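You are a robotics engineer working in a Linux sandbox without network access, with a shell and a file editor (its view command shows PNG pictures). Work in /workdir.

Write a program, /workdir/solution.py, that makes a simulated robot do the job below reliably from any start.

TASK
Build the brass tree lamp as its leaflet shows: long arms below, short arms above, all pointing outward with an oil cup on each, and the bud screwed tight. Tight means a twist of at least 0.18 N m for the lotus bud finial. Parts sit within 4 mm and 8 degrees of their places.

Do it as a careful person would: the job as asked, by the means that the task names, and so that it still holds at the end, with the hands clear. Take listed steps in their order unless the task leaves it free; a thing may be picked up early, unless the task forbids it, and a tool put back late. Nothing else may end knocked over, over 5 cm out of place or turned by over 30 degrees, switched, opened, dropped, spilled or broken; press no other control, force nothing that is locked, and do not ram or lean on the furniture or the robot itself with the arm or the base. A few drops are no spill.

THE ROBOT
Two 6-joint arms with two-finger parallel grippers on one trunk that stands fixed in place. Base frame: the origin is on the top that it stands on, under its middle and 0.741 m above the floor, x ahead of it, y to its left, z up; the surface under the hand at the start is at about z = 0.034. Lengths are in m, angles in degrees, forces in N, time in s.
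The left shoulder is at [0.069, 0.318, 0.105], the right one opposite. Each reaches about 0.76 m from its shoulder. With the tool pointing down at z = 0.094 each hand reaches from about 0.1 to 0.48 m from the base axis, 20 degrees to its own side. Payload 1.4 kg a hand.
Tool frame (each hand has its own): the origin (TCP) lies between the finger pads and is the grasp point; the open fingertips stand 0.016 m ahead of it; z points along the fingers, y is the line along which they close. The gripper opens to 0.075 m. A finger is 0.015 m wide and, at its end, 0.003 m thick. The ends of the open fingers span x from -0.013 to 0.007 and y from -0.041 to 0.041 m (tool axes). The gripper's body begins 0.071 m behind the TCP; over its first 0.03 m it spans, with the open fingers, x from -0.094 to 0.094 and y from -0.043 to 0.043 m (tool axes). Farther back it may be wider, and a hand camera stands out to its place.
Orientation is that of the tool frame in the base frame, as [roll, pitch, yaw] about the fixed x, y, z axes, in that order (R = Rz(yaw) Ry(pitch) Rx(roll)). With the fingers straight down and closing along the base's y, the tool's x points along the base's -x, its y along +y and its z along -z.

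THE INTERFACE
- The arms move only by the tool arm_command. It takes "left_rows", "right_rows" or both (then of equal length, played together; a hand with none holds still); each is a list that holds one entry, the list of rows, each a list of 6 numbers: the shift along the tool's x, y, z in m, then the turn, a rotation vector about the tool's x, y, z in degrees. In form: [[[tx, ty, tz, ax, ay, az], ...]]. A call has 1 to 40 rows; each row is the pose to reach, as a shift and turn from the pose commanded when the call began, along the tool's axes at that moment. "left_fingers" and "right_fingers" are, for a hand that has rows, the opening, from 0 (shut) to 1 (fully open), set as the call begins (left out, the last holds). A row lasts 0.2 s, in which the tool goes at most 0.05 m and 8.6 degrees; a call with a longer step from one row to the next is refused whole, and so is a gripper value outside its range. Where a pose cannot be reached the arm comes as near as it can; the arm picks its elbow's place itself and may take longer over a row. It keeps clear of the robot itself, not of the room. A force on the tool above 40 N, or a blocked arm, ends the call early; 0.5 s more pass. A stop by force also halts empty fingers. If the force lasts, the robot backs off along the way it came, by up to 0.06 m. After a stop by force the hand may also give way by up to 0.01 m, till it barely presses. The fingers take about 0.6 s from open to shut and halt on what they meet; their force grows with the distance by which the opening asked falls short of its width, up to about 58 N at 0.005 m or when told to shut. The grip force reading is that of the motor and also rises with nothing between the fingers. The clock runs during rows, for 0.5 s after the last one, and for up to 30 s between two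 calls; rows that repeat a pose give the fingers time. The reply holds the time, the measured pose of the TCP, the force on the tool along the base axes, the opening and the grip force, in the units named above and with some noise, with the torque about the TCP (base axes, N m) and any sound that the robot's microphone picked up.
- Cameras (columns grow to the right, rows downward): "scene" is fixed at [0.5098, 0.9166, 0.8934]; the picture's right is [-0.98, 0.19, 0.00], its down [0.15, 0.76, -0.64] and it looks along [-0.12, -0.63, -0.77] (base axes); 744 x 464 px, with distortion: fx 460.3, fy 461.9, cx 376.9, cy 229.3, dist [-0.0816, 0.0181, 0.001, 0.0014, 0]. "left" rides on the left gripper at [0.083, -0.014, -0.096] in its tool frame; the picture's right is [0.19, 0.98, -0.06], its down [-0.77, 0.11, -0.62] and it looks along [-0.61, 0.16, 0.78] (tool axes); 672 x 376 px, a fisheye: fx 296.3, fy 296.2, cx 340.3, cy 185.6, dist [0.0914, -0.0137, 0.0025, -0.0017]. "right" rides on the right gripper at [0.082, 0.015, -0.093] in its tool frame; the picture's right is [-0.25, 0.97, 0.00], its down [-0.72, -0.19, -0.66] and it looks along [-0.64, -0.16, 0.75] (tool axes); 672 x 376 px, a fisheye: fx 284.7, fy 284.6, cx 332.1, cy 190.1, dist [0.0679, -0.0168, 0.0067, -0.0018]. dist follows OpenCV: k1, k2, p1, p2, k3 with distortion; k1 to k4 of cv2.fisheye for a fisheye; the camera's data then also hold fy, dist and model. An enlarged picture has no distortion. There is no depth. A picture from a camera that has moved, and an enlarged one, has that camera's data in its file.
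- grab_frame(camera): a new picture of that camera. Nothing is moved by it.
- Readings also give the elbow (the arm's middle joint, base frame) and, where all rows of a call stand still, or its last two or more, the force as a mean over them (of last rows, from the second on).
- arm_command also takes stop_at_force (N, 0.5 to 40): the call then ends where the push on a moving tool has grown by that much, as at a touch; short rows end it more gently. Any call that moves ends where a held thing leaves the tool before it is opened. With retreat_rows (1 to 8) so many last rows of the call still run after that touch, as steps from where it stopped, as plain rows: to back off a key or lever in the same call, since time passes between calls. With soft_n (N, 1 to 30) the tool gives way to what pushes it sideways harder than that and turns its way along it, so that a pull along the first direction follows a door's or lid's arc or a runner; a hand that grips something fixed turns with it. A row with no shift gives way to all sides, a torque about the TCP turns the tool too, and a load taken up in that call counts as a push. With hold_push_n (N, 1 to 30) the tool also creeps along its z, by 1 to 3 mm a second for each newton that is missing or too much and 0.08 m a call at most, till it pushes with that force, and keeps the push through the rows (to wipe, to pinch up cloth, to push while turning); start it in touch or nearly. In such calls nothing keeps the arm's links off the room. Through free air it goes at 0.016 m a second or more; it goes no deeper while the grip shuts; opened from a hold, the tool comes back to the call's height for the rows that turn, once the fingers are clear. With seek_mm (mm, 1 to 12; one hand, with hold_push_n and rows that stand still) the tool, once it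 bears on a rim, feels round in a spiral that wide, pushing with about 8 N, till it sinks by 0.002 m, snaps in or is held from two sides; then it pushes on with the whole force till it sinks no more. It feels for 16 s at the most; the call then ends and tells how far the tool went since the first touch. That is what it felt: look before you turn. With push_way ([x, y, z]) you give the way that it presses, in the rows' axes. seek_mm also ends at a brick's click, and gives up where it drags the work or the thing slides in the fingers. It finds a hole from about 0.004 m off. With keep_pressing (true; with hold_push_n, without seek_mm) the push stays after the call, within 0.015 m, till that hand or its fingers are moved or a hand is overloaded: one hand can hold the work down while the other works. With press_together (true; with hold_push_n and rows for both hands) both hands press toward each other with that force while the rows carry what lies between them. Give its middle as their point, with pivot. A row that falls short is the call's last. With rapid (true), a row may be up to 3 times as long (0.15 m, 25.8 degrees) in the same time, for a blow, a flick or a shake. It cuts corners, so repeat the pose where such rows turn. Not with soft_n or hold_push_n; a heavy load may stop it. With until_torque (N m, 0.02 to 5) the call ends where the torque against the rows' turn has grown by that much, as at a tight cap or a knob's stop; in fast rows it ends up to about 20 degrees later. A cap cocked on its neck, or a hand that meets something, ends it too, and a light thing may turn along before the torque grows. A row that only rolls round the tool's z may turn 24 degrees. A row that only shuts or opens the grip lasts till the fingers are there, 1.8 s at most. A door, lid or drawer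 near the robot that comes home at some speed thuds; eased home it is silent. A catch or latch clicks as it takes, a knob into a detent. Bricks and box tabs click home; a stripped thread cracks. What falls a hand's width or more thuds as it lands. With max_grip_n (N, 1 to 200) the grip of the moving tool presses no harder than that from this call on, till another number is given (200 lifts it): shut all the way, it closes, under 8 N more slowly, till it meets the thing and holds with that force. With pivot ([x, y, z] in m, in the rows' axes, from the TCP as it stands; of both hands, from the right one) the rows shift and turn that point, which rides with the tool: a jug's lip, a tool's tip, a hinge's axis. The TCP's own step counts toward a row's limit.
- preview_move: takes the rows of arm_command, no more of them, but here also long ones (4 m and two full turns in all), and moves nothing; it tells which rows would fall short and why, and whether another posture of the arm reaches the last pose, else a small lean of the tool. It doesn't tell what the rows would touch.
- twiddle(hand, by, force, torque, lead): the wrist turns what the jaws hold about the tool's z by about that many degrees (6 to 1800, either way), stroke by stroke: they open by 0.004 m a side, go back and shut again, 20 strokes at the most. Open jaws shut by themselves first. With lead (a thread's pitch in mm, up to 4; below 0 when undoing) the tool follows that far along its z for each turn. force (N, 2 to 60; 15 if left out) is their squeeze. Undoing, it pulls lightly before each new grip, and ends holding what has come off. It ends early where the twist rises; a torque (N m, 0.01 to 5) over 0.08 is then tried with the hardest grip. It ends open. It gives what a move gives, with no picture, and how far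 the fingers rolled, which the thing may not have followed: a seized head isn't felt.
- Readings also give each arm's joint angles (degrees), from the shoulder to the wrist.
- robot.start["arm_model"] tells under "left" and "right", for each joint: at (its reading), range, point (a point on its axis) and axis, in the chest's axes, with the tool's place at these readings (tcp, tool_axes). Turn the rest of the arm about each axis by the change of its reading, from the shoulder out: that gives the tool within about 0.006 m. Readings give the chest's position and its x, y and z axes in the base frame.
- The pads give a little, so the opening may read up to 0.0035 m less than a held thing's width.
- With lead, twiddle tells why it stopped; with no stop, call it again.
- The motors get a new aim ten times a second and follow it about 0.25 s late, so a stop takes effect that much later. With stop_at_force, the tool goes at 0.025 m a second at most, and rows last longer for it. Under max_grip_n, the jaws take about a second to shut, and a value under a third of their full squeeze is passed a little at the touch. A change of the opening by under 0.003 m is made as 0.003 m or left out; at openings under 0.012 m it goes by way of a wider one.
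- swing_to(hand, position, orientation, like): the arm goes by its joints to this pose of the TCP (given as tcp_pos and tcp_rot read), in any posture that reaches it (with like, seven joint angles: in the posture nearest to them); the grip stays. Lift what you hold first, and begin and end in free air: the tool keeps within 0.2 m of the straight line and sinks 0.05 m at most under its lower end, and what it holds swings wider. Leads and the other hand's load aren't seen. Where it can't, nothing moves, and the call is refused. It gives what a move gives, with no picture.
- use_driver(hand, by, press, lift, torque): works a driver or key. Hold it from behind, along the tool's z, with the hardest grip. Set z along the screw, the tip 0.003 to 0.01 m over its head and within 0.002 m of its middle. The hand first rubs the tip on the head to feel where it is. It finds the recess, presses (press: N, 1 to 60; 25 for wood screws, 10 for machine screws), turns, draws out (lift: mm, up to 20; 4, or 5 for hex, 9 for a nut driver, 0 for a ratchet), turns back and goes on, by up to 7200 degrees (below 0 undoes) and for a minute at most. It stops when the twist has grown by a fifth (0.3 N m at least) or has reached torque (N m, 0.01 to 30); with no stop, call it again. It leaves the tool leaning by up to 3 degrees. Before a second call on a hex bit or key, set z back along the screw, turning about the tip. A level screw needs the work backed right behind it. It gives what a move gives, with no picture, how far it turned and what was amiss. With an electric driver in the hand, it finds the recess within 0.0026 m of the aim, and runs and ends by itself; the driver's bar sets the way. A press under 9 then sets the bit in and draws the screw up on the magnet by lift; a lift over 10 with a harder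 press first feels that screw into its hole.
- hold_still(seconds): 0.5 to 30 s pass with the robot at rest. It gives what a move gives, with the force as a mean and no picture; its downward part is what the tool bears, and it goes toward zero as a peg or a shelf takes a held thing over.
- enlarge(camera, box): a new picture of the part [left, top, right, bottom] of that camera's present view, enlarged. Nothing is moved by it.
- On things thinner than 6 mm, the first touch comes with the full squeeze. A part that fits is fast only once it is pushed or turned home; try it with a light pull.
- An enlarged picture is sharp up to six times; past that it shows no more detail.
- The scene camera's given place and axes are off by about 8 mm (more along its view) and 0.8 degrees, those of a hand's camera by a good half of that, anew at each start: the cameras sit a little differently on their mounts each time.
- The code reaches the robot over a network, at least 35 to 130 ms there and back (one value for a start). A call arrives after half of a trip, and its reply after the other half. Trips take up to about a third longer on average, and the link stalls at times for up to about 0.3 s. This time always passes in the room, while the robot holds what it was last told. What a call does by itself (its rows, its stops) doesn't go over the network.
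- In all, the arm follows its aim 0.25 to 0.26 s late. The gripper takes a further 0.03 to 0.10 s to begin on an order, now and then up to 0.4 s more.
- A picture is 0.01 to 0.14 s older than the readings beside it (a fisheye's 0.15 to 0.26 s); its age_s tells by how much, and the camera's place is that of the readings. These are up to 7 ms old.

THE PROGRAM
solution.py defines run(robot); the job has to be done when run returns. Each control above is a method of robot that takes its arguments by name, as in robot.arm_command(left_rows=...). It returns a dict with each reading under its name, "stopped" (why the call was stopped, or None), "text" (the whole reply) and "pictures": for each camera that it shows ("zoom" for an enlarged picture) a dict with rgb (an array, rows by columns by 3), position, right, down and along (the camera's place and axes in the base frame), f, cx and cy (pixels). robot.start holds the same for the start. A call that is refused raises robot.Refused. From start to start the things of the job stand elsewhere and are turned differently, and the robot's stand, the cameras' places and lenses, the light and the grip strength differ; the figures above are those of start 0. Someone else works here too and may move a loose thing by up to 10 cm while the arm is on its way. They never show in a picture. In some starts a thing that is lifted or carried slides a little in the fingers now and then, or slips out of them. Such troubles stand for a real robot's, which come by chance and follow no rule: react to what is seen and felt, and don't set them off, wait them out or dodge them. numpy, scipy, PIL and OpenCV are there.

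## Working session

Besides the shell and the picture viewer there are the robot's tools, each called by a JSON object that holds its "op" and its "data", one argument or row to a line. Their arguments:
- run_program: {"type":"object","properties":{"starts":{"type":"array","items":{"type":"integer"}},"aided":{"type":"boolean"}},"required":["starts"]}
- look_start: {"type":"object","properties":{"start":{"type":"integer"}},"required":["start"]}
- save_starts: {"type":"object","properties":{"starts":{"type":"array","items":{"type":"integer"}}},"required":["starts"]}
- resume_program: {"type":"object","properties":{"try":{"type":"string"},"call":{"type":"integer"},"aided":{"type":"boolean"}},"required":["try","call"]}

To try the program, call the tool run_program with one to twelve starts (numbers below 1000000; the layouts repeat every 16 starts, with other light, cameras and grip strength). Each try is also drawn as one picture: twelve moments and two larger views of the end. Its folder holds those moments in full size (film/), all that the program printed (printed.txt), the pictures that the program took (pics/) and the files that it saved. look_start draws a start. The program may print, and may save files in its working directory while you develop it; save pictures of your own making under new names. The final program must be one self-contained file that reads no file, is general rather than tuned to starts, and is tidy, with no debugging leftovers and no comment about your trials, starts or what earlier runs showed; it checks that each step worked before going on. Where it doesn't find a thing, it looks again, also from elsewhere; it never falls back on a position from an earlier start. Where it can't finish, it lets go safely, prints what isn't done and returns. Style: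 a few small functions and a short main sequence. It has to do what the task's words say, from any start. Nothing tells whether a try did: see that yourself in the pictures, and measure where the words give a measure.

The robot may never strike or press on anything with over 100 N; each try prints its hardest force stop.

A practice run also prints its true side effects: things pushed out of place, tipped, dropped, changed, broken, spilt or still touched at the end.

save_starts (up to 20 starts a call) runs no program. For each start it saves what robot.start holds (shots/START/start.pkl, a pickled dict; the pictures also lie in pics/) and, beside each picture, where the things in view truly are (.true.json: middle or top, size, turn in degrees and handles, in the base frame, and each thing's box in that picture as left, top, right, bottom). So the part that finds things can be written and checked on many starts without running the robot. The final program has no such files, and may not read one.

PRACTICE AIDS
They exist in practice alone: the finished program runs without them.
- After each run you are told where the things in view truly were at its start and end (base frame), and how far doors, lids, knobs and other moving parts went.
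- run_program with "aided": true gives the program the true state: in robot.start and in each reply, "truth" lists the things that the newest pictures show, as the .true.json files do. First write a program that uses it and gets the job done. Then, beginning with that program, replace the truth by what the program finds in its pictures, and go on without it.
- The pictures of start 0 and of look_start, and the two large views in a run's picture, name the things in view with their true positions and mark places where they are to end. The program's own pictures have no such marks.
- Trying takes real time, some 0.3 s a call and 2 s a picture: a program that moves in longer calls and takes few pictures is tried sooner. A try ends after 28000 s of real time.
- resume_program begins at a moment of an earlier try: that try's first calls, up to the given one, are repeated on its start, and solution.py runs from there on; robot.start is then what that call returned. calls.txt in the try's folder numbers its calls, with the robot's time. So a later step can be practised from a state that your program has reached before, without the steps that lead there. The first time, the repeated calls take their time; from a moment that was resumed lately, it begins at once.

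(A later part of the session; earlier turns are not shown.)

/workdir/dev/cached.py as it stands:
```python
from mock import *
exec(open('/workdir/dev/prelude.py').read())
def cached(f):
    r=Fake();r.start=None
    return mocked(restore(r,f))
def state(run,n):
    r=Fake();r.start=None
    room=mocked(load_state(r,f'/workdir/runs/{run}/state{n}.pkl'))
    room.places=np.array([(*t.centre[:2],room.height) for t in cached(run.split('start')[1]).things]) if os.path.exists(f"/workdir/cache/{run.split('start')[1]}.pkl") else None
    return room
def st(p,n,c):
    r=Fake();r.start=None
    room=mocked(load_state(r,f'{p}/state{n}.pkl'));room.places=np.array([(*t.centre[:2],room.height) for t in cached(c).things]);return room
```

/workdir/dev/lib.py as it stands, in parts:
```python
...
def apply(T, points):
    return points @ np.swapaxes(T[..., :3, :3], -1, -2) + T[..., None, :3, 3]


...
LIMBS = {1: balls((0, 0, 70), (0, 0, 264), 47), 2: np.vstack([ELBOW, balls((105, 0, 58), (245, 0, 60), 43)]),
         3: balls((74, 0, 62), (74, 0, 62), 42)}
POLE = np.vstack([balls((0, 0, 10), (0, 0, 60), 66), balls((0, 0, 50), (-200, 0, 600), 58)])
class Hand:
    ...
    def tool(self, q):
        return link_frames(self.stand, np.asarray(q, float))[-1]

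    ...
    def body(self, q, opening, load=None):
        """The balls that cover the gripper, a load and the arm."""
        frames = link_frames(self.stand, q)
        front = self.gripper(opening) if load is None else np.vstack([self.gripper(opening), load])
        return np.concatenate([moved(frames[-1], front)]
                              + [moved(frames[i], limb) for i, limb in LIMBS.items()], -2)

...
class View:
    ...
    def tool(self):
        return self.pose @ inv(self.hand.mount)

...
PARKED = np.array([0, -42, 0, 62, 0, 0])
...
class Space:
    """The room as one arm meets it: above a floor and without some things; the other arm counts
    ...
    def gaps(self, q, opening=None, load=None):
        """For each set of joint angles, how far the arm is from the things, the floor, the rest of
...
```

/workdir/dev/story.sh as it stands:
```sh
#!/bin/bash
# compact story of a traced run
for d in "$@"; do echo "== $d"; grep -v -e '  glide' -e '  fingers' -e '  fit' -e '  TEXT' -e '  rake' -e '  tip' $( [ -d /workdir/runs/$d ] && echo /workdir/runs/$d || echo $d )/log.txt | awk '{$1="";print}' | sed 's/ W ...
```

{"op": "resume_program", "data": {
  "try": "043_start56",
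  "call": 179,
  "aided": true
}}

```text
start 56: the program ran to its end; ended at 523 s after 129 calls; force stops 0; side effects: none; picture: runs/047_start56/film.png
truly, at the start (base frame, m): lamp foot middle [0.378, 0.232, 0.084], turned -116.0 degrees; large cross middle [0.48, 0.348, 0.002], turned 120.0 degrees; long lamp arm middle [0.817, 0.341, -0.001], turned -128.0 degrees; oil cup middle [0.187, 0.162, 0.007], turned 45.0 degrees; long lamp arm middle [0.643, 0.351, 0.026], turned -36.0 degrees; oil cup middle [0.42, 0.635, 0.007], turned 148.0 degrees; long lamp arm middle [0.45, 0.436, -0.001], turned -8.0 degrees; oil cup middle [0.595, 0.558, 0.007], turned 4.0 degrees; long lamp arm middle [0.605, 0.202, -0.001], turned 158.0 degrees; oil cup middle [0.661, 0.53, 0.007], turned 120.0 degrees; small cross middle [0.52, 0.156, 0.002], turned 75.0 degrees; oil cup middle [0.461, 0.104, 0.007], turned 81.0 degrees; short lamp arm middle [0.354, -0.148, -0.001], turned -89.0 degrees; oil cup middle [0.226, 0.243, 0.007], turned -168.0 degrees; short lamp arm middle [0.176, -0.042, -0.001], turned 125.0 degrees; oil cup middle [0.103, 0.018, 0.007], turned 19.0 degrees
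truly, at the end (base frame, m): lamp foot middle [0.378, 0.232, 0.084], turned -116.0 degrees; large cross middle [0.268, 0.326, 0.002], turned 133.0 degrees; long lamp arm middle [0.609, 0.488, -0.001], turned -177.0 degrees; oil cup middle [0.187, 0.162, 0.007], turned 45.0 degrees; long lamp arm middle [0.434, 0.598, 0.005], turned 43.0 degrees; oil cup middle [0.417, 0.634, 0.007], turned 146.0 degrees; long lamp arm middle [0.45, 0.436, -0.001], turned -8.0 degrees; oil cup middle [0.595, 0.558, 0.007], turned 4.0 degrees; long lamp arm middle [0.605, 0.202, -0.001], turned 158.0 degrees; oil cup middle [0.661, 0.53, 0.007], turned 120.0 degrees; small cross middle [0.442, 0.541, 0.002], turned 158.0 degrees; short lamp arm middle [0.168, -0.163, -0.001], turned 144.0 degrees; oil cup middle [0.461, 0.104, 0.007], turned 81.0 degrees; short lamp arm middle [0.354, -0.148, -0.001], turned -89.0 degrees; oil cup middle [0.226, 0.243, 0.007], turned -168.0 degrees; short lamp arm middle [0.176, -0.042, -0.001], turned 125.0 degrees
Setback: dev end
Not done: 1 x large cross not fitted, 1 x spacer not fitted, 1 x small cross not fitted, 1 x bud not fitted, 4 x long arm not fitted, 4 x short arm not fitted, 8 x cup not fitted, the bud's twist is 0.00 N m.
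```

{"op": "resume_program", "data": {
  "try": "039_start40",
  "call": 171,
  "aided": true
}}

```text
start 40: the program ran to its end; ended at 449 s after 85 calls; force stops 0; side effects: none; picture: runs/048_start40/film.png
truly, at the start (base frame, m): lamp foot middle [0.378, 0.232, 0.084], turned -116.0 degrees; large cross middle [0.48, 0.348, 0.002], turned 120.0 degrees; long lamp arm middle [0.817, 0.341, -0.001], turned -128.0 degrees; oil cup middle [0.187, 0.162, 0.007], turned 45.0 degrees; long lamp arm middle [0.643, 0.351, 0.026], turned -36.0 degrees; oil cup middle [0.42, 0.635, 0.007], turned 148.0 degrees; long lamp arm middle [0.45, 0.436, -0.001], turned -8.0 degrees; oil cup middle [0.595, 0.558, 0.007], turned 4.0 degrees; long lamp arm middle [0.605, 0.202, -0.001], turned 158.0 degrees; oil cup middle [0.661, 0.53, 0.007], turned 120.0 degrees; small cross middle [0.52, 0.156, 0.002], turned 75.0 degrees; short lamp arm middle [0.168, -0.163, -0.001], turned 144.0 degrees; oil cup middle [0.461, 0.104, 0.007], turned 81.0 degrees; short lamp arm middle [0.354, -0.148, -0.001], turned -89.0 degrees; oil cup middle [0.226, 0.243, 0.007], turned -168.0 degrees; short lamp arm middle [0.176, -0.042, -0.001], turned 125.0 degrees
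truly, at the end (base frame, m): lamp foot middle [0.378, 0.232, 0.084], turned -116.0 degrees; large cross middle [0.499, 0.547, 0.002], turned -98.0 degrees; long lamp arm middle [0.659, 0.283, -0.001], turned -128.0 degrees; oil cup middle [0.187, 0.162, 0.007], turned 45.0 degrees; long lamp arm middle [0.594, 0.43, 0.026], turned -2.0 degrees; oil cup middle [0.42, 0.635, 0.007], turned 148.0 degrees; long lamp arm middle [0.45, 0.436, -0.001], turned -8.0 degrees; oil cup middle [0.595, 0.558, 0.007], turned 4.0 degrees; long lamp arm middle [0.605, 0.202, -0.001], turned 158.0 degrees; oil cup middle [0.661, 0.53, 0.007], turned 120.0 degrees; small cross middle [0.52, 0.156, 0.002], turned 75.0 degrees; short lamp arm middle [0.168, -0.163, -0.001], turned 144.0 degrees; oil cup middle [0.461, 0.104, 0.007], turned 81.0 degrees; short lamp arm middle [0.354, -0.148, -0.001], turned -89.0 degrees; oil cup middle [0.226, 0.243, 0.007], turned -168.0 degrees; short lamp arm middle [0.176, -0.042, -0.001], turned 125.0 degrees
Setback: the long arm is not where it should be
Setback: dev end
Not done: 1 x large cross not fitted, 1 x spacer not fitted, 1 x small cross not fitted, 1 x bud not fitted, 4 x long arm not fitted, 4 x short arm not fitted, 8 x cup not fitted, the bud's twist is 0.00 N m.
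```

```bash
cd /workdir && for r in 047_start56 048_start40; do dev/story.sh $r; grep -E "WORK| rake from|tip|block" runs/$r/log.txt | cut -c1-130; done; grep -E "block" runs/039_start40/log.txt | head
```

```text
== 047_start56
|1,look_about,shelve LA,drag LA L |2,look_about,shelve LA,drag LA L |3,look_about,pick LX L,!!dev end,put_down L,
   1 WORK 1 t 274.9 cpu 1 MB 113
  93     rake from h 11.8 [-27.  68.] [-59. 119.] [ -2.  73. -51.  10.  25. -90.]
  95       tip [-0. -1. -1.] err [-0.  -1.  -0.5] [ 0.  -0.3 -0. ] F [-2.  -0.3  4.1] gap 3
  96       tip [-2.  3. -1.] err [ 0.5 -3.8 -0.5] [-0.1 -0.2 -0.3] F [ 1.9 -1.   4.6] gap 4
  97       tip [-5.  9. -0.] err [ 0.2 -4.5 -0.4] [-0.4  0.  -0.6] F [ 2.7 -1.6  3.7] gap 4
  98       tip [-9. 15. -0.] err [-0.2 -5.4 -0.3] [-0.5 -0.2 -0.8] F [ 3.4 -1.5  4.4] gap 5
  99       tip [-12.  22.  -2.] err [-1.2 -4.9 -1.5] [-0.3  0.5 -0.7] F [-2.4 -0.4  3.2] gap 3
 100       tip [-14.  28.  -1.] err [ 0.4 -6.1 -1.2] [-0.6  0.  -1. ] F [ 2.5 -1.4  2.6] gap 3
 101       tip [-20.  37.  -3.] err [-2.9 -3.6 -3.1] [-0.4  1.1 -0.7] F [ 0.5 -1.1  2.9] gap 3
 103       tip [-23.  43.  -3.] err [-3.4 -4.1 -3.4] [-0.4  1.1 -0.6] F [ 1.6 -1.1  3.9] gap 4
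 104       tip [-25.  49.  -4.] err [-2.9 -4.6 -4. ] [-0.4  0.8 -0.6] F [-1.4 -0.8  3.1] gap 3
 105       tip [-26.  54.  -3.] err [-1.3 -6.4 -2.8] [-0.7  0.4 -0.8] F [ 0.8 -1.   3.1] gap 3
 106       tip [-30.  63.  -3.] err [-2.5 -4.3 -2.9] [-0.6  0.9 -0.6] F [-3.2 -0.2  2.4] gap 2
 107       tip [-37.  74.  -2.] err [-2.6 -3.9 -2.5] [-0.4  0.8 -0.4] F [-2.7  0.4  1.7] gap 0
 108       tip [-42.  83.  -2.] err [-0.7 -4.7 -2.3] [-0.6  0.  -0.5] F [ 3.5 -0.7  4. ] gap 3
 110       tip [-64. 113.  -3.] err [-2.2 -4.1 -3.4] [-0.7  0.8 -0.3] F [-3.7 -1.4  2.5] gap 14
 112 WORK 2 t 368.9 cpu 40 MB 316
 139   fit10 large block q0.93 [-0.2 -0.2 -0. ] [0.  0.2 0. ]
 170     rake from h 11.6 [-62.  40.] [-152.   63.] [  7.  60. -30.  11.  28. -97.]
 172       tip [ 2. -1. -0.] err [ 1.7 -0.7 -0.2] [-0.1 -0.4 -0.4] F [-1.1  0.2  3.5] gap 4
 173       tip [-3.  1. -0.] err [ 3.6 -3.  -0.4] [ 0.  -0.6 -0.6] F [ 3.3 -0.4  4.4] gap 5
 174       tip [-9.  5. -0.] err [ 3.4 -3.  -0.4] [-0.2 -0.7 -0.6] F [ 5.1 -0.7  3.2] gap 6
 175       tip [-17.   9.  -1.] err [ 2.4 -2.8 -1.2] [-0.4 -0.4 -0.6] F [-0.6 -1.   3.4] gap 7
 176       tip [-22.  12.  -1.] err [ 3.1 -3.4 -0.9] [-0.1 -0.2 -0.4] F [3.3 0.2 3.2] gap 8
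 184       tip [-155.   58.   -1.] err [ 1.4 -0.7 -1.4] [-0.1  0.1  0. ] F [2.4 0.5 2.7] gap 30
 186 WORK 3 t 441.1 cpu 59 MB 329
 216   fit14 large block q0.98 [-1.4  3.3 -0.3] [0.3 0.1 0.3]
== 048_start40
|1,shelve LA,pick LA L,!!LA is not where it should be |2,look_about,shelve LA,drag LA L |3,look_about,pick LX L,!!dev end,put_down L,
 170 WORK 1 t 249.5 cpu 1 MB 111
 204 WORK 2 t 275.4 cpu 20 MB 271
 236   fit7 large block q0.04 [ 1.7 11.9  0. ] [ 0. -0. -6.]
 237   fit8 large block q0.04 [-39.   51.9   0. ] [ 0. -0.  4.]
 237   fit9 large block q0.89 [-40.   73.1   1.1] [ 0.2  0.4 33.5]
 283     rake from h 11.1 [-55. -36.] [-150.  -59.] [  6.  78. -50.  -4. -22.  98.]
 293       tip [-155.  -58.   -0.] err [ 1.1 -0.3 -0.4] [-0.   0.1 -0.2] F [ 3.4 -0.2  3. ] gap 17
 295 WORK 3 t 355.7 cpu 46 MB 322
 326   fit20 large block q0.96 [ 0.2 -3.7 -0.4] [-0.1 -0.  -0. ]
```

View /workdir/runs/048_start40/film.png

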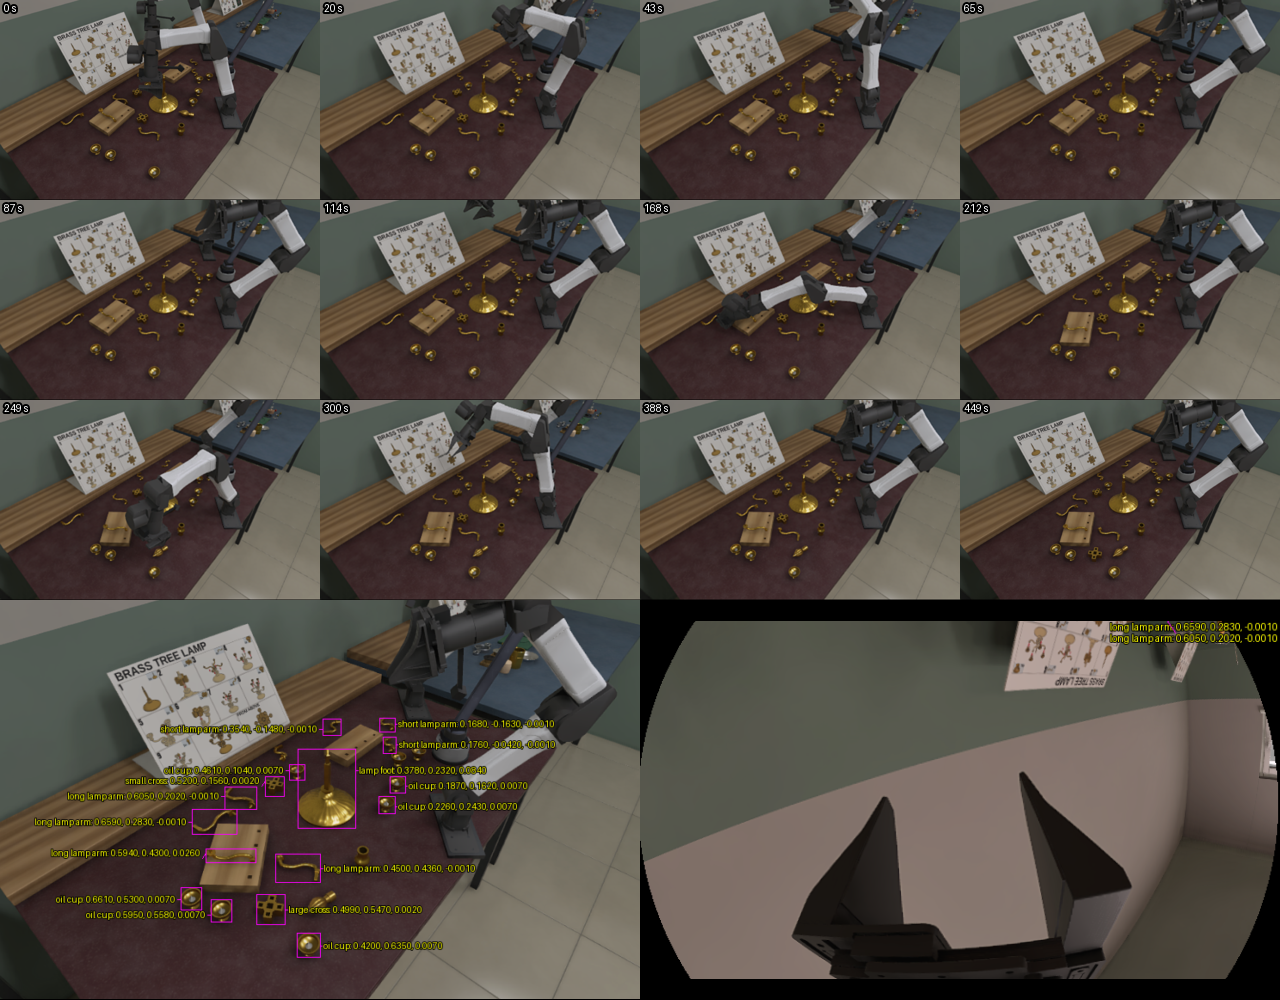

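```bash
cd /workdir && awk '/WORK 20 /,/WORK 21 /' runs/043_start86/log.txt | cut -c1-330; awk '/WORK 19 /,/WORK 20 /' runs/043_start73/log.txt | cut -c1-330;  awk '/WORK 10 /,/WORK 11 /' runs/043_start51/log.txt | tail -7 | cut -c1-330
```

```text
2283 WORK 20 t 1580.8 cpu 390 MB 691
2287 shelve short arm
2289 pick cup left
2295     fingers left 55.0 -> 55.4 0.0 F [-1.   0.2 -0.1]
2300   fit147 cup q0.97 [0.2 1.5 0.7] [ 0.  -0.1 -0.9]
2302 SETBACK the left arm was stopped: out of reach
2302     TEXT ["left hand out of reach, approached as far as the arm can: row 5 (row 5: the arm would meet the robot's body; short by 0.005 m and 0.0 degrees)"] [-71.5, -14.6, 49.7, 70.7, 11.4, 36.6] [0.4, -41.9, -0.0, 61.7, -0.3, -0.1]
2302     fingers left 55.0 -> 55.4 0.1 F [ 0.5 -0.2  0.3]
2304 SETBACK the left arm was stopped: out of reach
2304     TEXT ['left hand out of reach, approached as far as the arm can: row 9 (row 9: joint 4 at its end (1 is at the shoulder); short by 0.005 m and 0.0 degrees)'] [-73.1, -16.8, 35.4, 87.1, 11.4, 35.1] [0.4, -41.9, -0.0, 61.7, -0.3, -0.1]
2304 WORK 21 t 1600.2 cpu 394 MB 691
2314 WORK 19 t 1576.6 cpu 356 MB 649
2330 pick cup left
2344     fingers left 52.0 -> 51.9 0.0 F [1.4 1.  1. ]
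2348   fit149 cup q0.96 [ 1.4 -0.8  0.5] [-1.1 -0.8 -0.2]
2350     glide settle [-2.  -3.2  2.4] [-1.   0.6  0.1] z45.3 F [0.3 0.  3.4] T [ 0.12 -0.01  0.  ]
2351 SETBACK the left arm was stopped: out of reach
2351     TEXT ["left hand out of reach, approached as far as the arm can: row 1 (row 1: the arm would meet the robot's body; short by 0.004 m and 1.0 degrees)"] [-57.8, -34.5, 59.6, 60.3, -40.9, 83.8] [-1.0, -41.8, -0.2, 61.2, 0.9, 0.3]
2352     fingers left 52.0 -> 51.9 0.0 F [-0.7 -0.8  4. ]
2355     glide let_go [ 1.2  2.  -3.2] [ 1.  -0.7 -0.2] z110.9 F [-1.1 -0.5  0.4] T [ 0.   -0.04 -0.03]
2355 WORK 20 t 1610.5 cpu 370 MB 649
1043     glide hand_over [ 0.2 -1.3 -0.7] [0.2 0.3 0.1] z265.2 F [1.  0.6 0.1] T [-0.04 -0.04 -0.01]
1045   fit61 long arm q0.77 [ 0.1 -0.3  1.3] [-0.4 -0.4  0.1]
1045 hand_over long arm right
1047     fingers left 20.0 -> 20.5 0.1 F [ 0.1 -1.2 -1. ]
1053 SETBACK the right arm was stopped: out of reach
1053     TEXT ['right hand out of reach, approached as far as the arm can: row 14 (row 14: the arm would meet the other arm; short by 0.013 m and 6.0 degrees)'] [31.5, 20.8, -4.4, 45.3, 31.6, 51.8] [-17.9, 23.4, 1.6, -0.4, -69.7, -75.6]
1053 WORK 11 t 793.9 cpu 198 MB 685
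```

```bash
cd /workdir && awk '/WORK 21 /,/WORK 28 /' runs/043_start73/log.txt | grep -v "glide settle\|glide slide" | cut -c1-150;  awk '/WORK 30 /,/WORK 31 /' runs/043_start73/log.txt | grep -v "glide settle" | cut -c1-110 | awk '!/fit/||NR%3==0'
```

```text
2464 WORK 21 t 1683.6 cpu 389 MB 649
2476 pick cup right
2491     fingers right 52.0 -> 51.9 0.1 F [0.8 1.5 1.1]
2496   fit158 cup q0.96 [-1.2  0.5  1.5] [-0.1  1.5 -0.2]
2507     glide pick [ 3.8 -0.6 -5. ] [-0.1  0.4 -0.1] z19.0 F [ 0.7 -0.6 -0.3] T [0.   0.01 0.  ]
2508   fit159 cup q0.36 [-1.3  3.   1.3] [-0.2 -0.1  0.1]
2508   fit160 cup q0.92 [ 0.7 19.6 -0.4] [ 0.3  0.1 -1.2]
2508 SETBACK the cup has moved
2509     fingers right 52.0 -> 51.9 0.0 F [ 1.1  0.4 -0.7]
2512     glide let_go [ 0.3  0.4 -1.3] [-0.1  0.2 -0.1] z83.9 F [2.9 0.7 0.6] T [-0.01  0.05 -0.01]
2512 WORK 22 t 1728.0 cpu 402 MB 649
2526 pick cup left
2537     fingers left 52.0 -> 51.9 0.1 F [ 0.5 -0.9  0.6]
2543   fit161 cup q0.08 [ 8.9 -1.3  1.4] [-0.1 -0.3  0.3]
2543   fit162 cup q0.94 [ 12.6 -13.6  -0.2] [-0.4 -0.2 -2.4]
2553     glide pick [-0.1  0.1  1.6] [-0.2 -0.1 -0.2] z25.0 F [-1.9  0.  -0.2] T [-0.01 -0.01  0.  ]
2554   fit163 cup q0.93 [ 0.  -0.4 -0.5] [0.1 0.1 0. ]
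2556     fingers left 0.0 -> 35.9 53.6 F [0.5 0.3 1.6]
2561     glide pick [-0.  0.  1.] [0.1 0.2 0.1] z96.0 F [-1.3 -0.9 -1.1] T [-0.02 -0.05  0.03]
2562   fit164 cup q0.91 [ 0.4 -0.3 -0.2] [-0.  -0.2 -1. ]
2562 insert left cup
2585   fit165 cup q0.89 [ 0.4 -0.3  0.2] [ 0.1  0.1 -0.2] short arm q0.86 [-1.7  0.2 -0.2] [ 0.2 -0.   0. ]
2614   fit166 cup q0.90 [-0.6  0.1  0.1] [-0.   0.  -0.8] short arm q0.85 [-0.4  0.   0.2] [ 0.7 -0.3  0.1]
2619     fingers left 43.9 -> 44.1 0.0 F [ 0.6  0.  -0.3]
2622     glide let_go [ 0.3 -0.3  0.7] [-0.1 -0.3  0. ] z276.8 F [ 0.5 -0.5  0.5] T [-0.02  0.04  0.  ]
2625   fit167 cup q0.87 [0.3 0.8 0.3] [ 0.  -0.1 -0.2] short arm q0.86 [ 0.2  0.9 -0.2] [-0.6 -0.   0. ]
2625 WORK 23 t 1800.7 cpu 418 MB 649
2634 pick cup left
2644     fingers left 52.0 -> 51.9 0.2 F [-0.8  0.1 -0.6]
2651   fit168 cup q0.88 [-1.  -0.8  0.6] [-0.4  0.8  0. ]
2661     glide pick [-0.6  0.4  0.1] [-0.  -0.1  0.1] z27.3 F [-0.8 -0.4 -0.1] T [ 0.01 -0.02  0.01]
2662   fit169 cup q0.90 [ 0.8  0.5 -0. ] [ 0.4 -0.1 -0.1]
2664     fingers left 0.0 -> 36.3 53.9 F [0.1 0.  0.6]
2665 SETBACK the cup slipped from the fingers
2665     TEXT ['stopped in row 4 (left hand): the held thing left the tool; the commanded pose is now the measured one'] [21.2, -7.4, 42.5, 62.3, -48.
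2665 WORK 24 t 1839.8 cpu 428 MB 649
2665 look_about
2712   fit170 cup q0.87 [0.1 0.2 0.1] [-0.  -0.  -0.1]
2713   fit171 bud q0.78 [-1.  -1.3 -0.1] [-0.  -0.   1.3]
2723 pick cup left
2731     fingers left 52.0 -> 51.9 0.0 F [ 0.4  0.8 -0.8]
2735   fit172 cup q0.84 [-0.3 -0.9 -0.4] [-0.4  0.5 -0.3]
2744     glide pick [ 0.1 -0.4  0.9] [ 0.2 -0.1 -0.3] z23.8 F [-0.1  1.   0.1] T [ 0.02 -0.02 -0.04]
2745   fit173 cup q0.84 [-0.1  0.1  0. ] [-0.1 -0.1 -0.2]
2750     fingers left 0.0 -> 36.7 54.2 F [-0.5  0.8 -0.8]
2757     glide pick [-0.4  0.2 -0.4] [ 0.1  0.3 -0.1] z93.5 F [ 0.9  0.9 -0.4] T [-0.01  0.02 -0.01]
2758   fit174 cup q0.92 [-0.1  0.6  0.3] [ 0.3 -0.4  0.5]
2758 insert left cup
2782   fit175 cup q0.86 [ 0.3 -0.1 -0.2] [ 0.1  0.  -1.3] short arm q0.81 [ 0.5 -1.4 -0.2] [-0.1 -0.3 -0.5]
2810   fit176 cup q0.84 [-0.1  0.   0.3] [-0.1  0.   0.1] short arm q0.79 [0.3 0.7 0.2] [-0.2  0.  -0.7]
2814     fingers left 44.7 -> 44.5 0.1 F [-1.1  0.3 -0.5]
2817     glide let_go [ 1.5 -0.4  0.6] [ 0.  -0.3  0. ] z275.6 F [-0.6  0.6  1.1] T [ 0.   -0.02 -0.01]
2819   fit177 cup q0.86 [-0.2 -0.1  0. ] [-0.3  0.3  0.1] short arm q0.84 [-0.2 -0.4  0.1] [ 0.1  0.2 -0.1]
2819 WORK 25 t 1942.5 cpu 448 MB 649
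2823 pick cup left
2830     fingers left 52.0 -> 52.6 0.0 F [ 0.1 -0.1  0.3]
2835   fit178 cup q0.03 [ 0.  -3.3  0.6] [0.  0.1 0.1]
2835   fit179 cup q0.09 [-8.9 -8.7  0.7] [-0.2 -0.8  0.1]
2835   fit180 cup q0.16 [-24.6 -12.5  -1.5] [0.4 0.3 0.3]
2835   fit181 cup q0.15 [-24.4 -14.4  -1.9] [ 0.5  2.6 -1.6]
2835   fit182 cup q0.94 [ 21.2 -51.9   0.2] [-0.4  0.8  2. ]
2922     glide pick [ 2.2 -3.1  4.5] [-0.9 -1.1 -0.4] z31.1 F [-3.2  5.4  2.7] T [-0.44 -0.11 -0.26]
2923   fit183 cup q0.92 [ 0.2 -0.8  0.1] [-0.2 -0.1  0.2]
2923 SETBACK the cup has moved
2928     fingers left 52.0 -> 52.3 0.1 F [-3.5  5.1  2.9]
2955     glide let_go [ 4.2 -2.8  3.5] [-0.6 -1.2 -0. ] z99.5 F [0.7 0.6 0.1] T [ 0.04 -0.02  0.  ]
2955 WORK 26 t 1976.8 cpu 454 MB 649
2960 shelve cup
3023 drag cup left
3164     fingers left 0.0 -> 0.0 41.2 F [1.2 1.  0.4]
3179     TEXT ['heard: thud'] [7.9, 13.8, -16.1, 4.6, -67.8, 61.8] [-0.8, -41.8, -0.1, 61.2, 0.8, 0.2]
3193   fit184 cup q0.91 [-1.4 -0.4 -0.1] [-0.   0.1  0. ]
3218     glide drag [-2.5  2.  -5.1] [ 1.9  2.  -0. ] z60.5 F [ 0.4 -0.1 -0.5] T [-0.01  0.01  0.02]
3218 WORK 27 t 2035.1 cpu 521 MB 649
3218 look_about
3260   fit185 bud q0.71 [ 0.4  0.3 -0. ] [-0. -0. -0.]
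3269 pick cup left
3275     fingers left 52.0 -> 51.9 0.1 F [-0.6 -0.2 -0.6]
3291     glide pick [0.4 0.3 0.2] [-0.  -0.3 -0.1] z24.3 F [ 0.6 -0.1  0.4] T [0.   0.02 0.  ]
3294     fingers left 0.0 -> 35.9 53.9 F [-0.1  0.  -0.5]
3299     glide pick [ 0.3  0.  -0. ] [-0.  0. -0.] z94.3 F [0.  0.8 0.3] T [ 0.01 -0.03  0.  ]
3300   fit186 cup q0.80 [ 0.4 -0.1 -0.8] [0.8 0.3 0.3]
3300 hand_over cup left
3302     fingers right 34.0 -> 33.9 0.1 F [0.1 0.3 0.9]
3364   fit187 cup q0.92 [-1.7  1.4 -1. ] [ 0.9 -1.  -0.7]
3374     glide hand_over [ 0.5 -0.2 -0.4] [-0.1 -0.2 -0.2] z209.1 F [ 0.8 -0.2  1.4] T [0.   0.01 0.01]
3376     fingers right 0.0 -> 19.5 54.0 F [-1.5 -0.2  0.5]
3378     fingers left 44.9 -> 44.9 0.1 F [0.5 0.7 0. ]
3383     glide hand_over [ 0.2 -0.  -0.6] [ 0.1 -0.1 -0. ] z227.4 F [ 0.4 -0.3  0.6] T [0.02 0.03 0.01]
3385   fit188 cup q0.91 [ 0.3 -0.7  0.5] [ 0.   0.4 -0.5]
3385 hand_over cup right
3387     fingers left 52.0 -> 51.9 0.1 F [ 0.2  0.2 -0.6]
3404   fit189 cup q0.89 [ 0.7 -0.   0.3] [ 0.1  0.2 -0.3]
3413     glide hand_over [ 0.5  0.5 -0.3] [0.  0.1 0.1] z215.5 F [-0.8 -0.1  0.3] T [ 0.01 -0.01 -0.01]
3415     fingers left 0.0 -> 36.3 54.0 F [ 0.   0.8 -0.5]
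3417     fingers right 28.5 -> 28.9 0.1 F [-0.6 -0.9 -1.2]
3422     glide hand_over [2.6 0.  3.8] [ 0.7 -0.2 -0.4] z253.1 F [-0.1 -0.2  0.3] T [-0.02  0.    0.01]
3424   fit190 cup q0.86 [ 0.3 -0.2  0.5] [ 0.1  0.6 -1.2]
3424 insert left cup
3442   fit191 cup q0.44 [ 0.8  0.3 -0.4] [ 0.2 -0.5 -1.3] short arm q0.18 [ -0.4 -10.4   0.3] [ 0.1 -0.1  0.9]
3442   fit192 cup q0.79 [ 0.7  0.3 -0.5] [ 0.2  0.  -1.3] short arm q0.34 [  6.5 -16.2   1.8] [ 0.3  0.7 -1.8]
3443   fit193 cup q0.80 [ 0.7  0.3 -0.5] [ 0.3  0.2 -0.9] short arm q0.73 [ 13.6 -10.6  -1.2] [  0.1  -0.2 -11.3]
3448     glide line_up [-0.9  0.9 -2. ] [0.  0.6 0.3] z232.5 F [-0.3 -0.7  0.3] T [-0.02  0.    0.01]
3451   fit194 cup q0.81 [ 0.1 -0.   0. ] [-0.  -0.1 -0.4] short arm q0.85 [0.  1.3 0.7] [-0.2  0.2 -0.6]
3484   fit195 cup q0.75 [-0.5  0.2  0.1] [-0.   0.4 -0. ] short arm q0.77 [-0.3 -0.1  0.3] [ 0.2  0.3 -0.2]
3489     fingers left 44.3 -> 44.1 0.0 F [ 0.2 -0.5 -0.3]
3492     glide let_go [1.7 0.1 1.9] [-0.1 -0.6  0. ] z273.5 F [-1.2 -0.3 -0.7] T [-0.01  0.    0.02]
3494   fit196 cup q0.90 [-0.4  0.6 -0.3] [0.1 0.3 0.1] short arm q0.72 [-0.   0.9 -0.1] [0.3 0.1 0. ]
3494 WORK 28 t 2221.2 cpu 556 MB 649
5132 WORK 30 t 2653.7 cpu 596 MB 649
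5132 review_lamp
5132 look_about
5179   fit230 long arm q0.40 [-3.1  1.6 -0. ] [  0.    0.  -14.3]
5180   fit233 cup q0.73 [12.1 15.9  0. ] [  0.    0.  -10.9]
5181   fit236 long arm q0.43 [ 4.4 -3.1 -0. ] [  0.    0.  -13.6]
5182   fit239 short arm q0.24 [-0.5  4.8  0. ] [  0.    0.  -13.7]
5183   fit242 cup q0.80 [ 0.3 -2.3 -0. ] [ 0.  0. -2.]
5184   fit245 short arm q0.36 [4.2 1.5 0. ] [  0.    0.  -14.1]
5185   fit248 long arm q0.40 [-3.3  2.1 -0. ] [  0.   -0.  -11.8]
5186   fit251 cup q0.73 [ 9.6 13.   0. ] [ 0.  -0.  -8.8]
5187   fit254 long arm q0.42 [ 2.9 -2.   0. ] [  0.   -0.  -11.7]
5188   fit257 short arm q0.22 [-0.1  1.1  0. ] [ 0.  -0.  -3.5]
5189   fit260 cup q0.79 [ 0.1  0.  -0. ] [-0.  0.  0.]
5190   fit263 short arm q0.37 [3.3 0.6 0. ] [  0.1  -0.  -12.2]
5191 inspect cup
5209   fit268 cup q0.12 [ 3.1 -6.9 -3. ] [-2.1  1.3 -3.3] long arm q0.92 [ 2.1 -5.  -1.9] [ 0.3 -0.3 -1.9]
5210   fit271 cup q0.11 [ 2.6 -6.8 -4.7] [ 5.8 -0.1 -3. ] long arm q0.68 [ 4.3 -6.  -4.8] [ 0.3 -3.5 -0.7]
5210 SETBACK the cup is not where it should be
5223   fit273 cup q0.05 [-1.3 -2.  -1. ] [-2.2 -0.7 -0.1] long arm q0.81 [ 1.5 -2.4  2.3] [ 0.1 -1.  -2.2]
5225   fit276 cup q0.13 [ -4.1 -15.7   7.3] [ 1.6 -9.4  3.3] long arm q0.86 [ 0.2 -4.2  1.1] [ 0.  -0.4 -2.5]
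5225 SETBACK the cup is not where it should be
5241   fit278 cup q0.06 [-0.9 -2.4 -0.7] [ 0.6  0.5 -0.1] long arm q0.92 [-0.8 -3.8 -1.6] [ 0.1 -0.2 -2.7]
5242   fit281 cup q0.08 [8.  0.  0.7] [10.9  6.6  1.4] long arm q0.89 [-1.2 -4.5  0.5] [ 0.3  0.  -2.4]
5243 SETBACK the cup is not where it should be
5245   fit286 cup q0.15 [ 0.2 -1.5  0.4] [0.4 0.1 0. ]
5245 inspect cup
5258   fit288 cup q0.64 [-10.9  -0.4  -0.1] [-0.2 -0.1 -0.1] short arm q0.57 [-8.6  0.3 -0.5] [-0.  -1.9 -1.5]
5260   fit291 cup q0.88 [-12.7  -2.5   0.3] [-0.1  0.2  2.9] short arm q0.72 [-1.2  1.  -1.4] [ -0.6   0.9 -12
5261 inspect cup
5269   fit296 cup q0.90 [ 2.2 16.  -0.6] [-0.6 -0.7 -2.9] short arm q0.68 [4.4 2.5 0.7] [  0.4   0.  -12.1]
5270   fit299 long arm q0.73 [-1.7 -0.7 -0.9] [ 0.7 -0.4 -1.7]
5271   fit302 short arm q0.77 [ 0.7 -1.8  0.4] [ 0.5 -0.4  0.1]
5272 inspect short arm
5283   fit304 short arm q0.53 [ 1.7  2.4 -0.3] [-0.7  0.3  0.6] small cross q0.61 [ 2.2  1.9 -0.1] [0.1 0.6 1.
5285   fit307 short arm q0.53 [ 4.1  1.9 -0.7] [-1.3  0.6  1. ] small cross q0.65 [ 4.5  1.5 -0.9] [0.  0.9 1.
5286   fit310 long arm q0.58 [-0.4 -1.4 -1. ] [ 0.6 -0.  -1.6]
5287 inspect cup
5295 look_about
5344 look_about
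5465   fit316 large block q0.97 [-0.6 -2.7  0.3] [-0.1  0.  -0.2]
5477 shelve cup
5552 drag cup left
5572     fingers left 0.0 -> 0.0 41.6 F [-0.2 -0.8 -0.3]
5590     glide drag [ -0.9   2.3 -10.2] [ 2.7 -0.4 -0.8] z86.0 F [1.  0.2 0.5] T [-0.02 -0.02 -0.02]
5590 WORK 31 t 2985.9 cpu 748 MB 649
```

```bash
cd /workdir && grep -h -B0 "meet the robot's body\|meet itself\|meet the other" runs/0[34]*/log.txt | cut -c1-260 | head -20; cd dev && OMP_NUM_THREADS=1 python3 - <<'E'
from cached import *
for run,n,hi,q,mq in [('043_start86',20,0,[-71.5, -14.6, 49.7, 70.7, 11.4, 36.6],PARKED),('043_start73',19,0,[-57.8, -34.5, 59.6, 60.3, -40.9, 83.8],PARKED)]:
    room=st('/workdir/runs/'+run,n,24);h=room.hands[hi];q=np.array([q])
    sp=Space(room,h,alone=True);print(sp.gaps(q,.055)*1e3,h.tool(q)[0,:3])
    b=h.body(q,.055)[0]
    for name,o,bb in (('pole',POLE,b),('base',h.base,b[:-sum(map(len,LIMBS.values()))])):
        d=cdist(bb[:,:3],o[:,:3])-bb[:,3:]-o[:,3];i,j=np.unravel_index(d.argmin(),d.shape);print(name,d.min()*1e3,bb[i]*1e3,apply(inv(h.tool(q)[0]),bb[i:i+1,:3])*1e3,o[j]*1e3)
    print('camera',(h.tool(q)[0]@h.mount)[:3,3]*1e3, h.errors[:6])
E
```

```text
1337     TEXT ['right hand out of reach, approached as far as the arm can: row 20 (row 20: the arm would meet the other arm; short by 0.004 m and 1.0 degrees)'] [66.1, 1.1, 7.9, 46.2, 0.8, -96.4] [-36.7, 51.4, -48.2, 56.9, 15.0, -27.2]
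--
1343     TEXT ['right hand out of reach, approached as far as the arm can: row 3 (row 3: the arm would meet the other arm; short by 0.007 m and 3.0 degrees)'] [68.5, -1.5, 3.9, 46.6, -1.6, -75.9] [-36.7, 51.4, -48.2, 56.9, 15.0, -27.2]
--
1349     TEXT ['right hand out of reach, approached as far as the arm can: row 1 (row 1: the arm would meet the other arm; short by 0.008 m and 8.0 degrees)'] [68.4, -1.5, 3.9, 46.6, -1.6, -75.9] [-36.7, 51.4, -48.2, 56.9, 15.0, -27.2]
--
1884     TEXT ['left hand out of reach, approached as far as the arm can: row 3 (row 3: the arm would meet the other arm; short by 0.015 m and 3.0 degrees)'] [-14.9, 15.8, 27.4, -24.2, -38.9, -60.5] [48.3, 24.9, -32.6, 31.1, 35.6, -76.9]
--
1888     TEXT ['right hand out of reach, approached as far as the arm can: row 1 (row 1: the arm would meet the other arm; short by 0.035 m and 6.0 degrees)'] [48.3, 24.9, -32.6, 31.1, 35.6, -76.9] [-14.9, 15.7, 27.4, -24.2, -38.8, -60.5]
--
1892     TEXT ['right hand out of reach, approached as far as the arm can: row 1 (row 1: the arm would meet the other arm; short by 0.033 m and 4.0 degrees)'] [48.3, 24.9, -32.6, 31.1, 35.6, -76.9] [-14.9, 15.7, 27.4, -24.2, -38.8, -60.5]
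--
1773     TEXT ["right hand out of reach, approached as far as the arm can: row 2 (row 2: the arm would meet the robot's body; short by 0.007 m and 0.0 degrees)", 'stops so far: 1, the hardest at 50 N'] [75.2, 30.4, 8.7, 4.7, 21.6, -19.7] [0.5, -42.0, 0.2, 61.5
--
1886     TEXT ["right hand out of reach, approached as far as the arm can: row 7 (row 7: the arm would meet the robot's body; short by 0.004 m and 1.0 degrees)", 'stops so far: 1, the hardest at 50 N'] [75.0, 28.7, 10.1, 5.1, 22.0, -19.5] [-0.1, -42.2, 0.3, 61
--
1907     TEXT ["right hand out of reach, approached as far as the arm can: row 1 (row 1: the arm would meet the robot's body; short by 0.004 m and 0.0 degrees)", 'stops so far: 1, the hardest at 50 N'] [75.0, 29.5, 9.3, 5.2, 22.3, -20.1] [-0.1, -42.2, 0.3, 61.
--
2009     TEXT ["right hand out of reach, approached as far as the arm can: row 7 (row 7: the arm would meet the robot's body; short by 0.003 m and 1.0 degrees)", 'stops so far: 1, the hardest at 50 N'] [74.7, 29.1, 9.4, 5.5, 23.0, -20.5] [0.9, -41.9, 0.4, 61.5
--
[[  15.27   44.39   79.06 1072.94    9.86    9.88   31.89]] [[ 0.32  0.94  0.1   0.14]
 [ 0.89 -0.34  0.32  0.23]
 [ 0.33 -0.01 -0.94  0.06]]
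pole 89.0639626611247 [132.32  83.87 180.6   42.  ] [[ -93.77   36.97 -166.3 ]] [-22.22   0.   111.11  58.  ]
base 9.85545863107104 [103.43 226.71  95.95   9.82] [[ -4.32 -37.32 -44.3 ]] [ 60. 300. 105.  66.]
camera [142.62 276.68 170.66] [ 0.   -0.    0.    0.   -0.95  0.07]
[[  11.13   36.84   59.96 1040.3    16.69   52.73   29.74]] [[ 0.61  0.6  -0.52  0.07]
 [ 0.45 -0.8  -0.4   0.15]
 [-0.66  0.01 -0.75  0.04]]
pole 69.96398054232714 [ 74.79 117.16  60.94   3.03] [[-19.05  30.53  -4.16]] [ 0.  0. 60. 66.]
base 16.68780301579831 [ 90.1  202.47 116.29  20.  ] [[ -8. -28. -88.]] [ 60. 300. 105.  66.]
camera [152.54 237.13  62.11] [ 0.01 -0.   -0.    0.2  -1.48  0.35]
```

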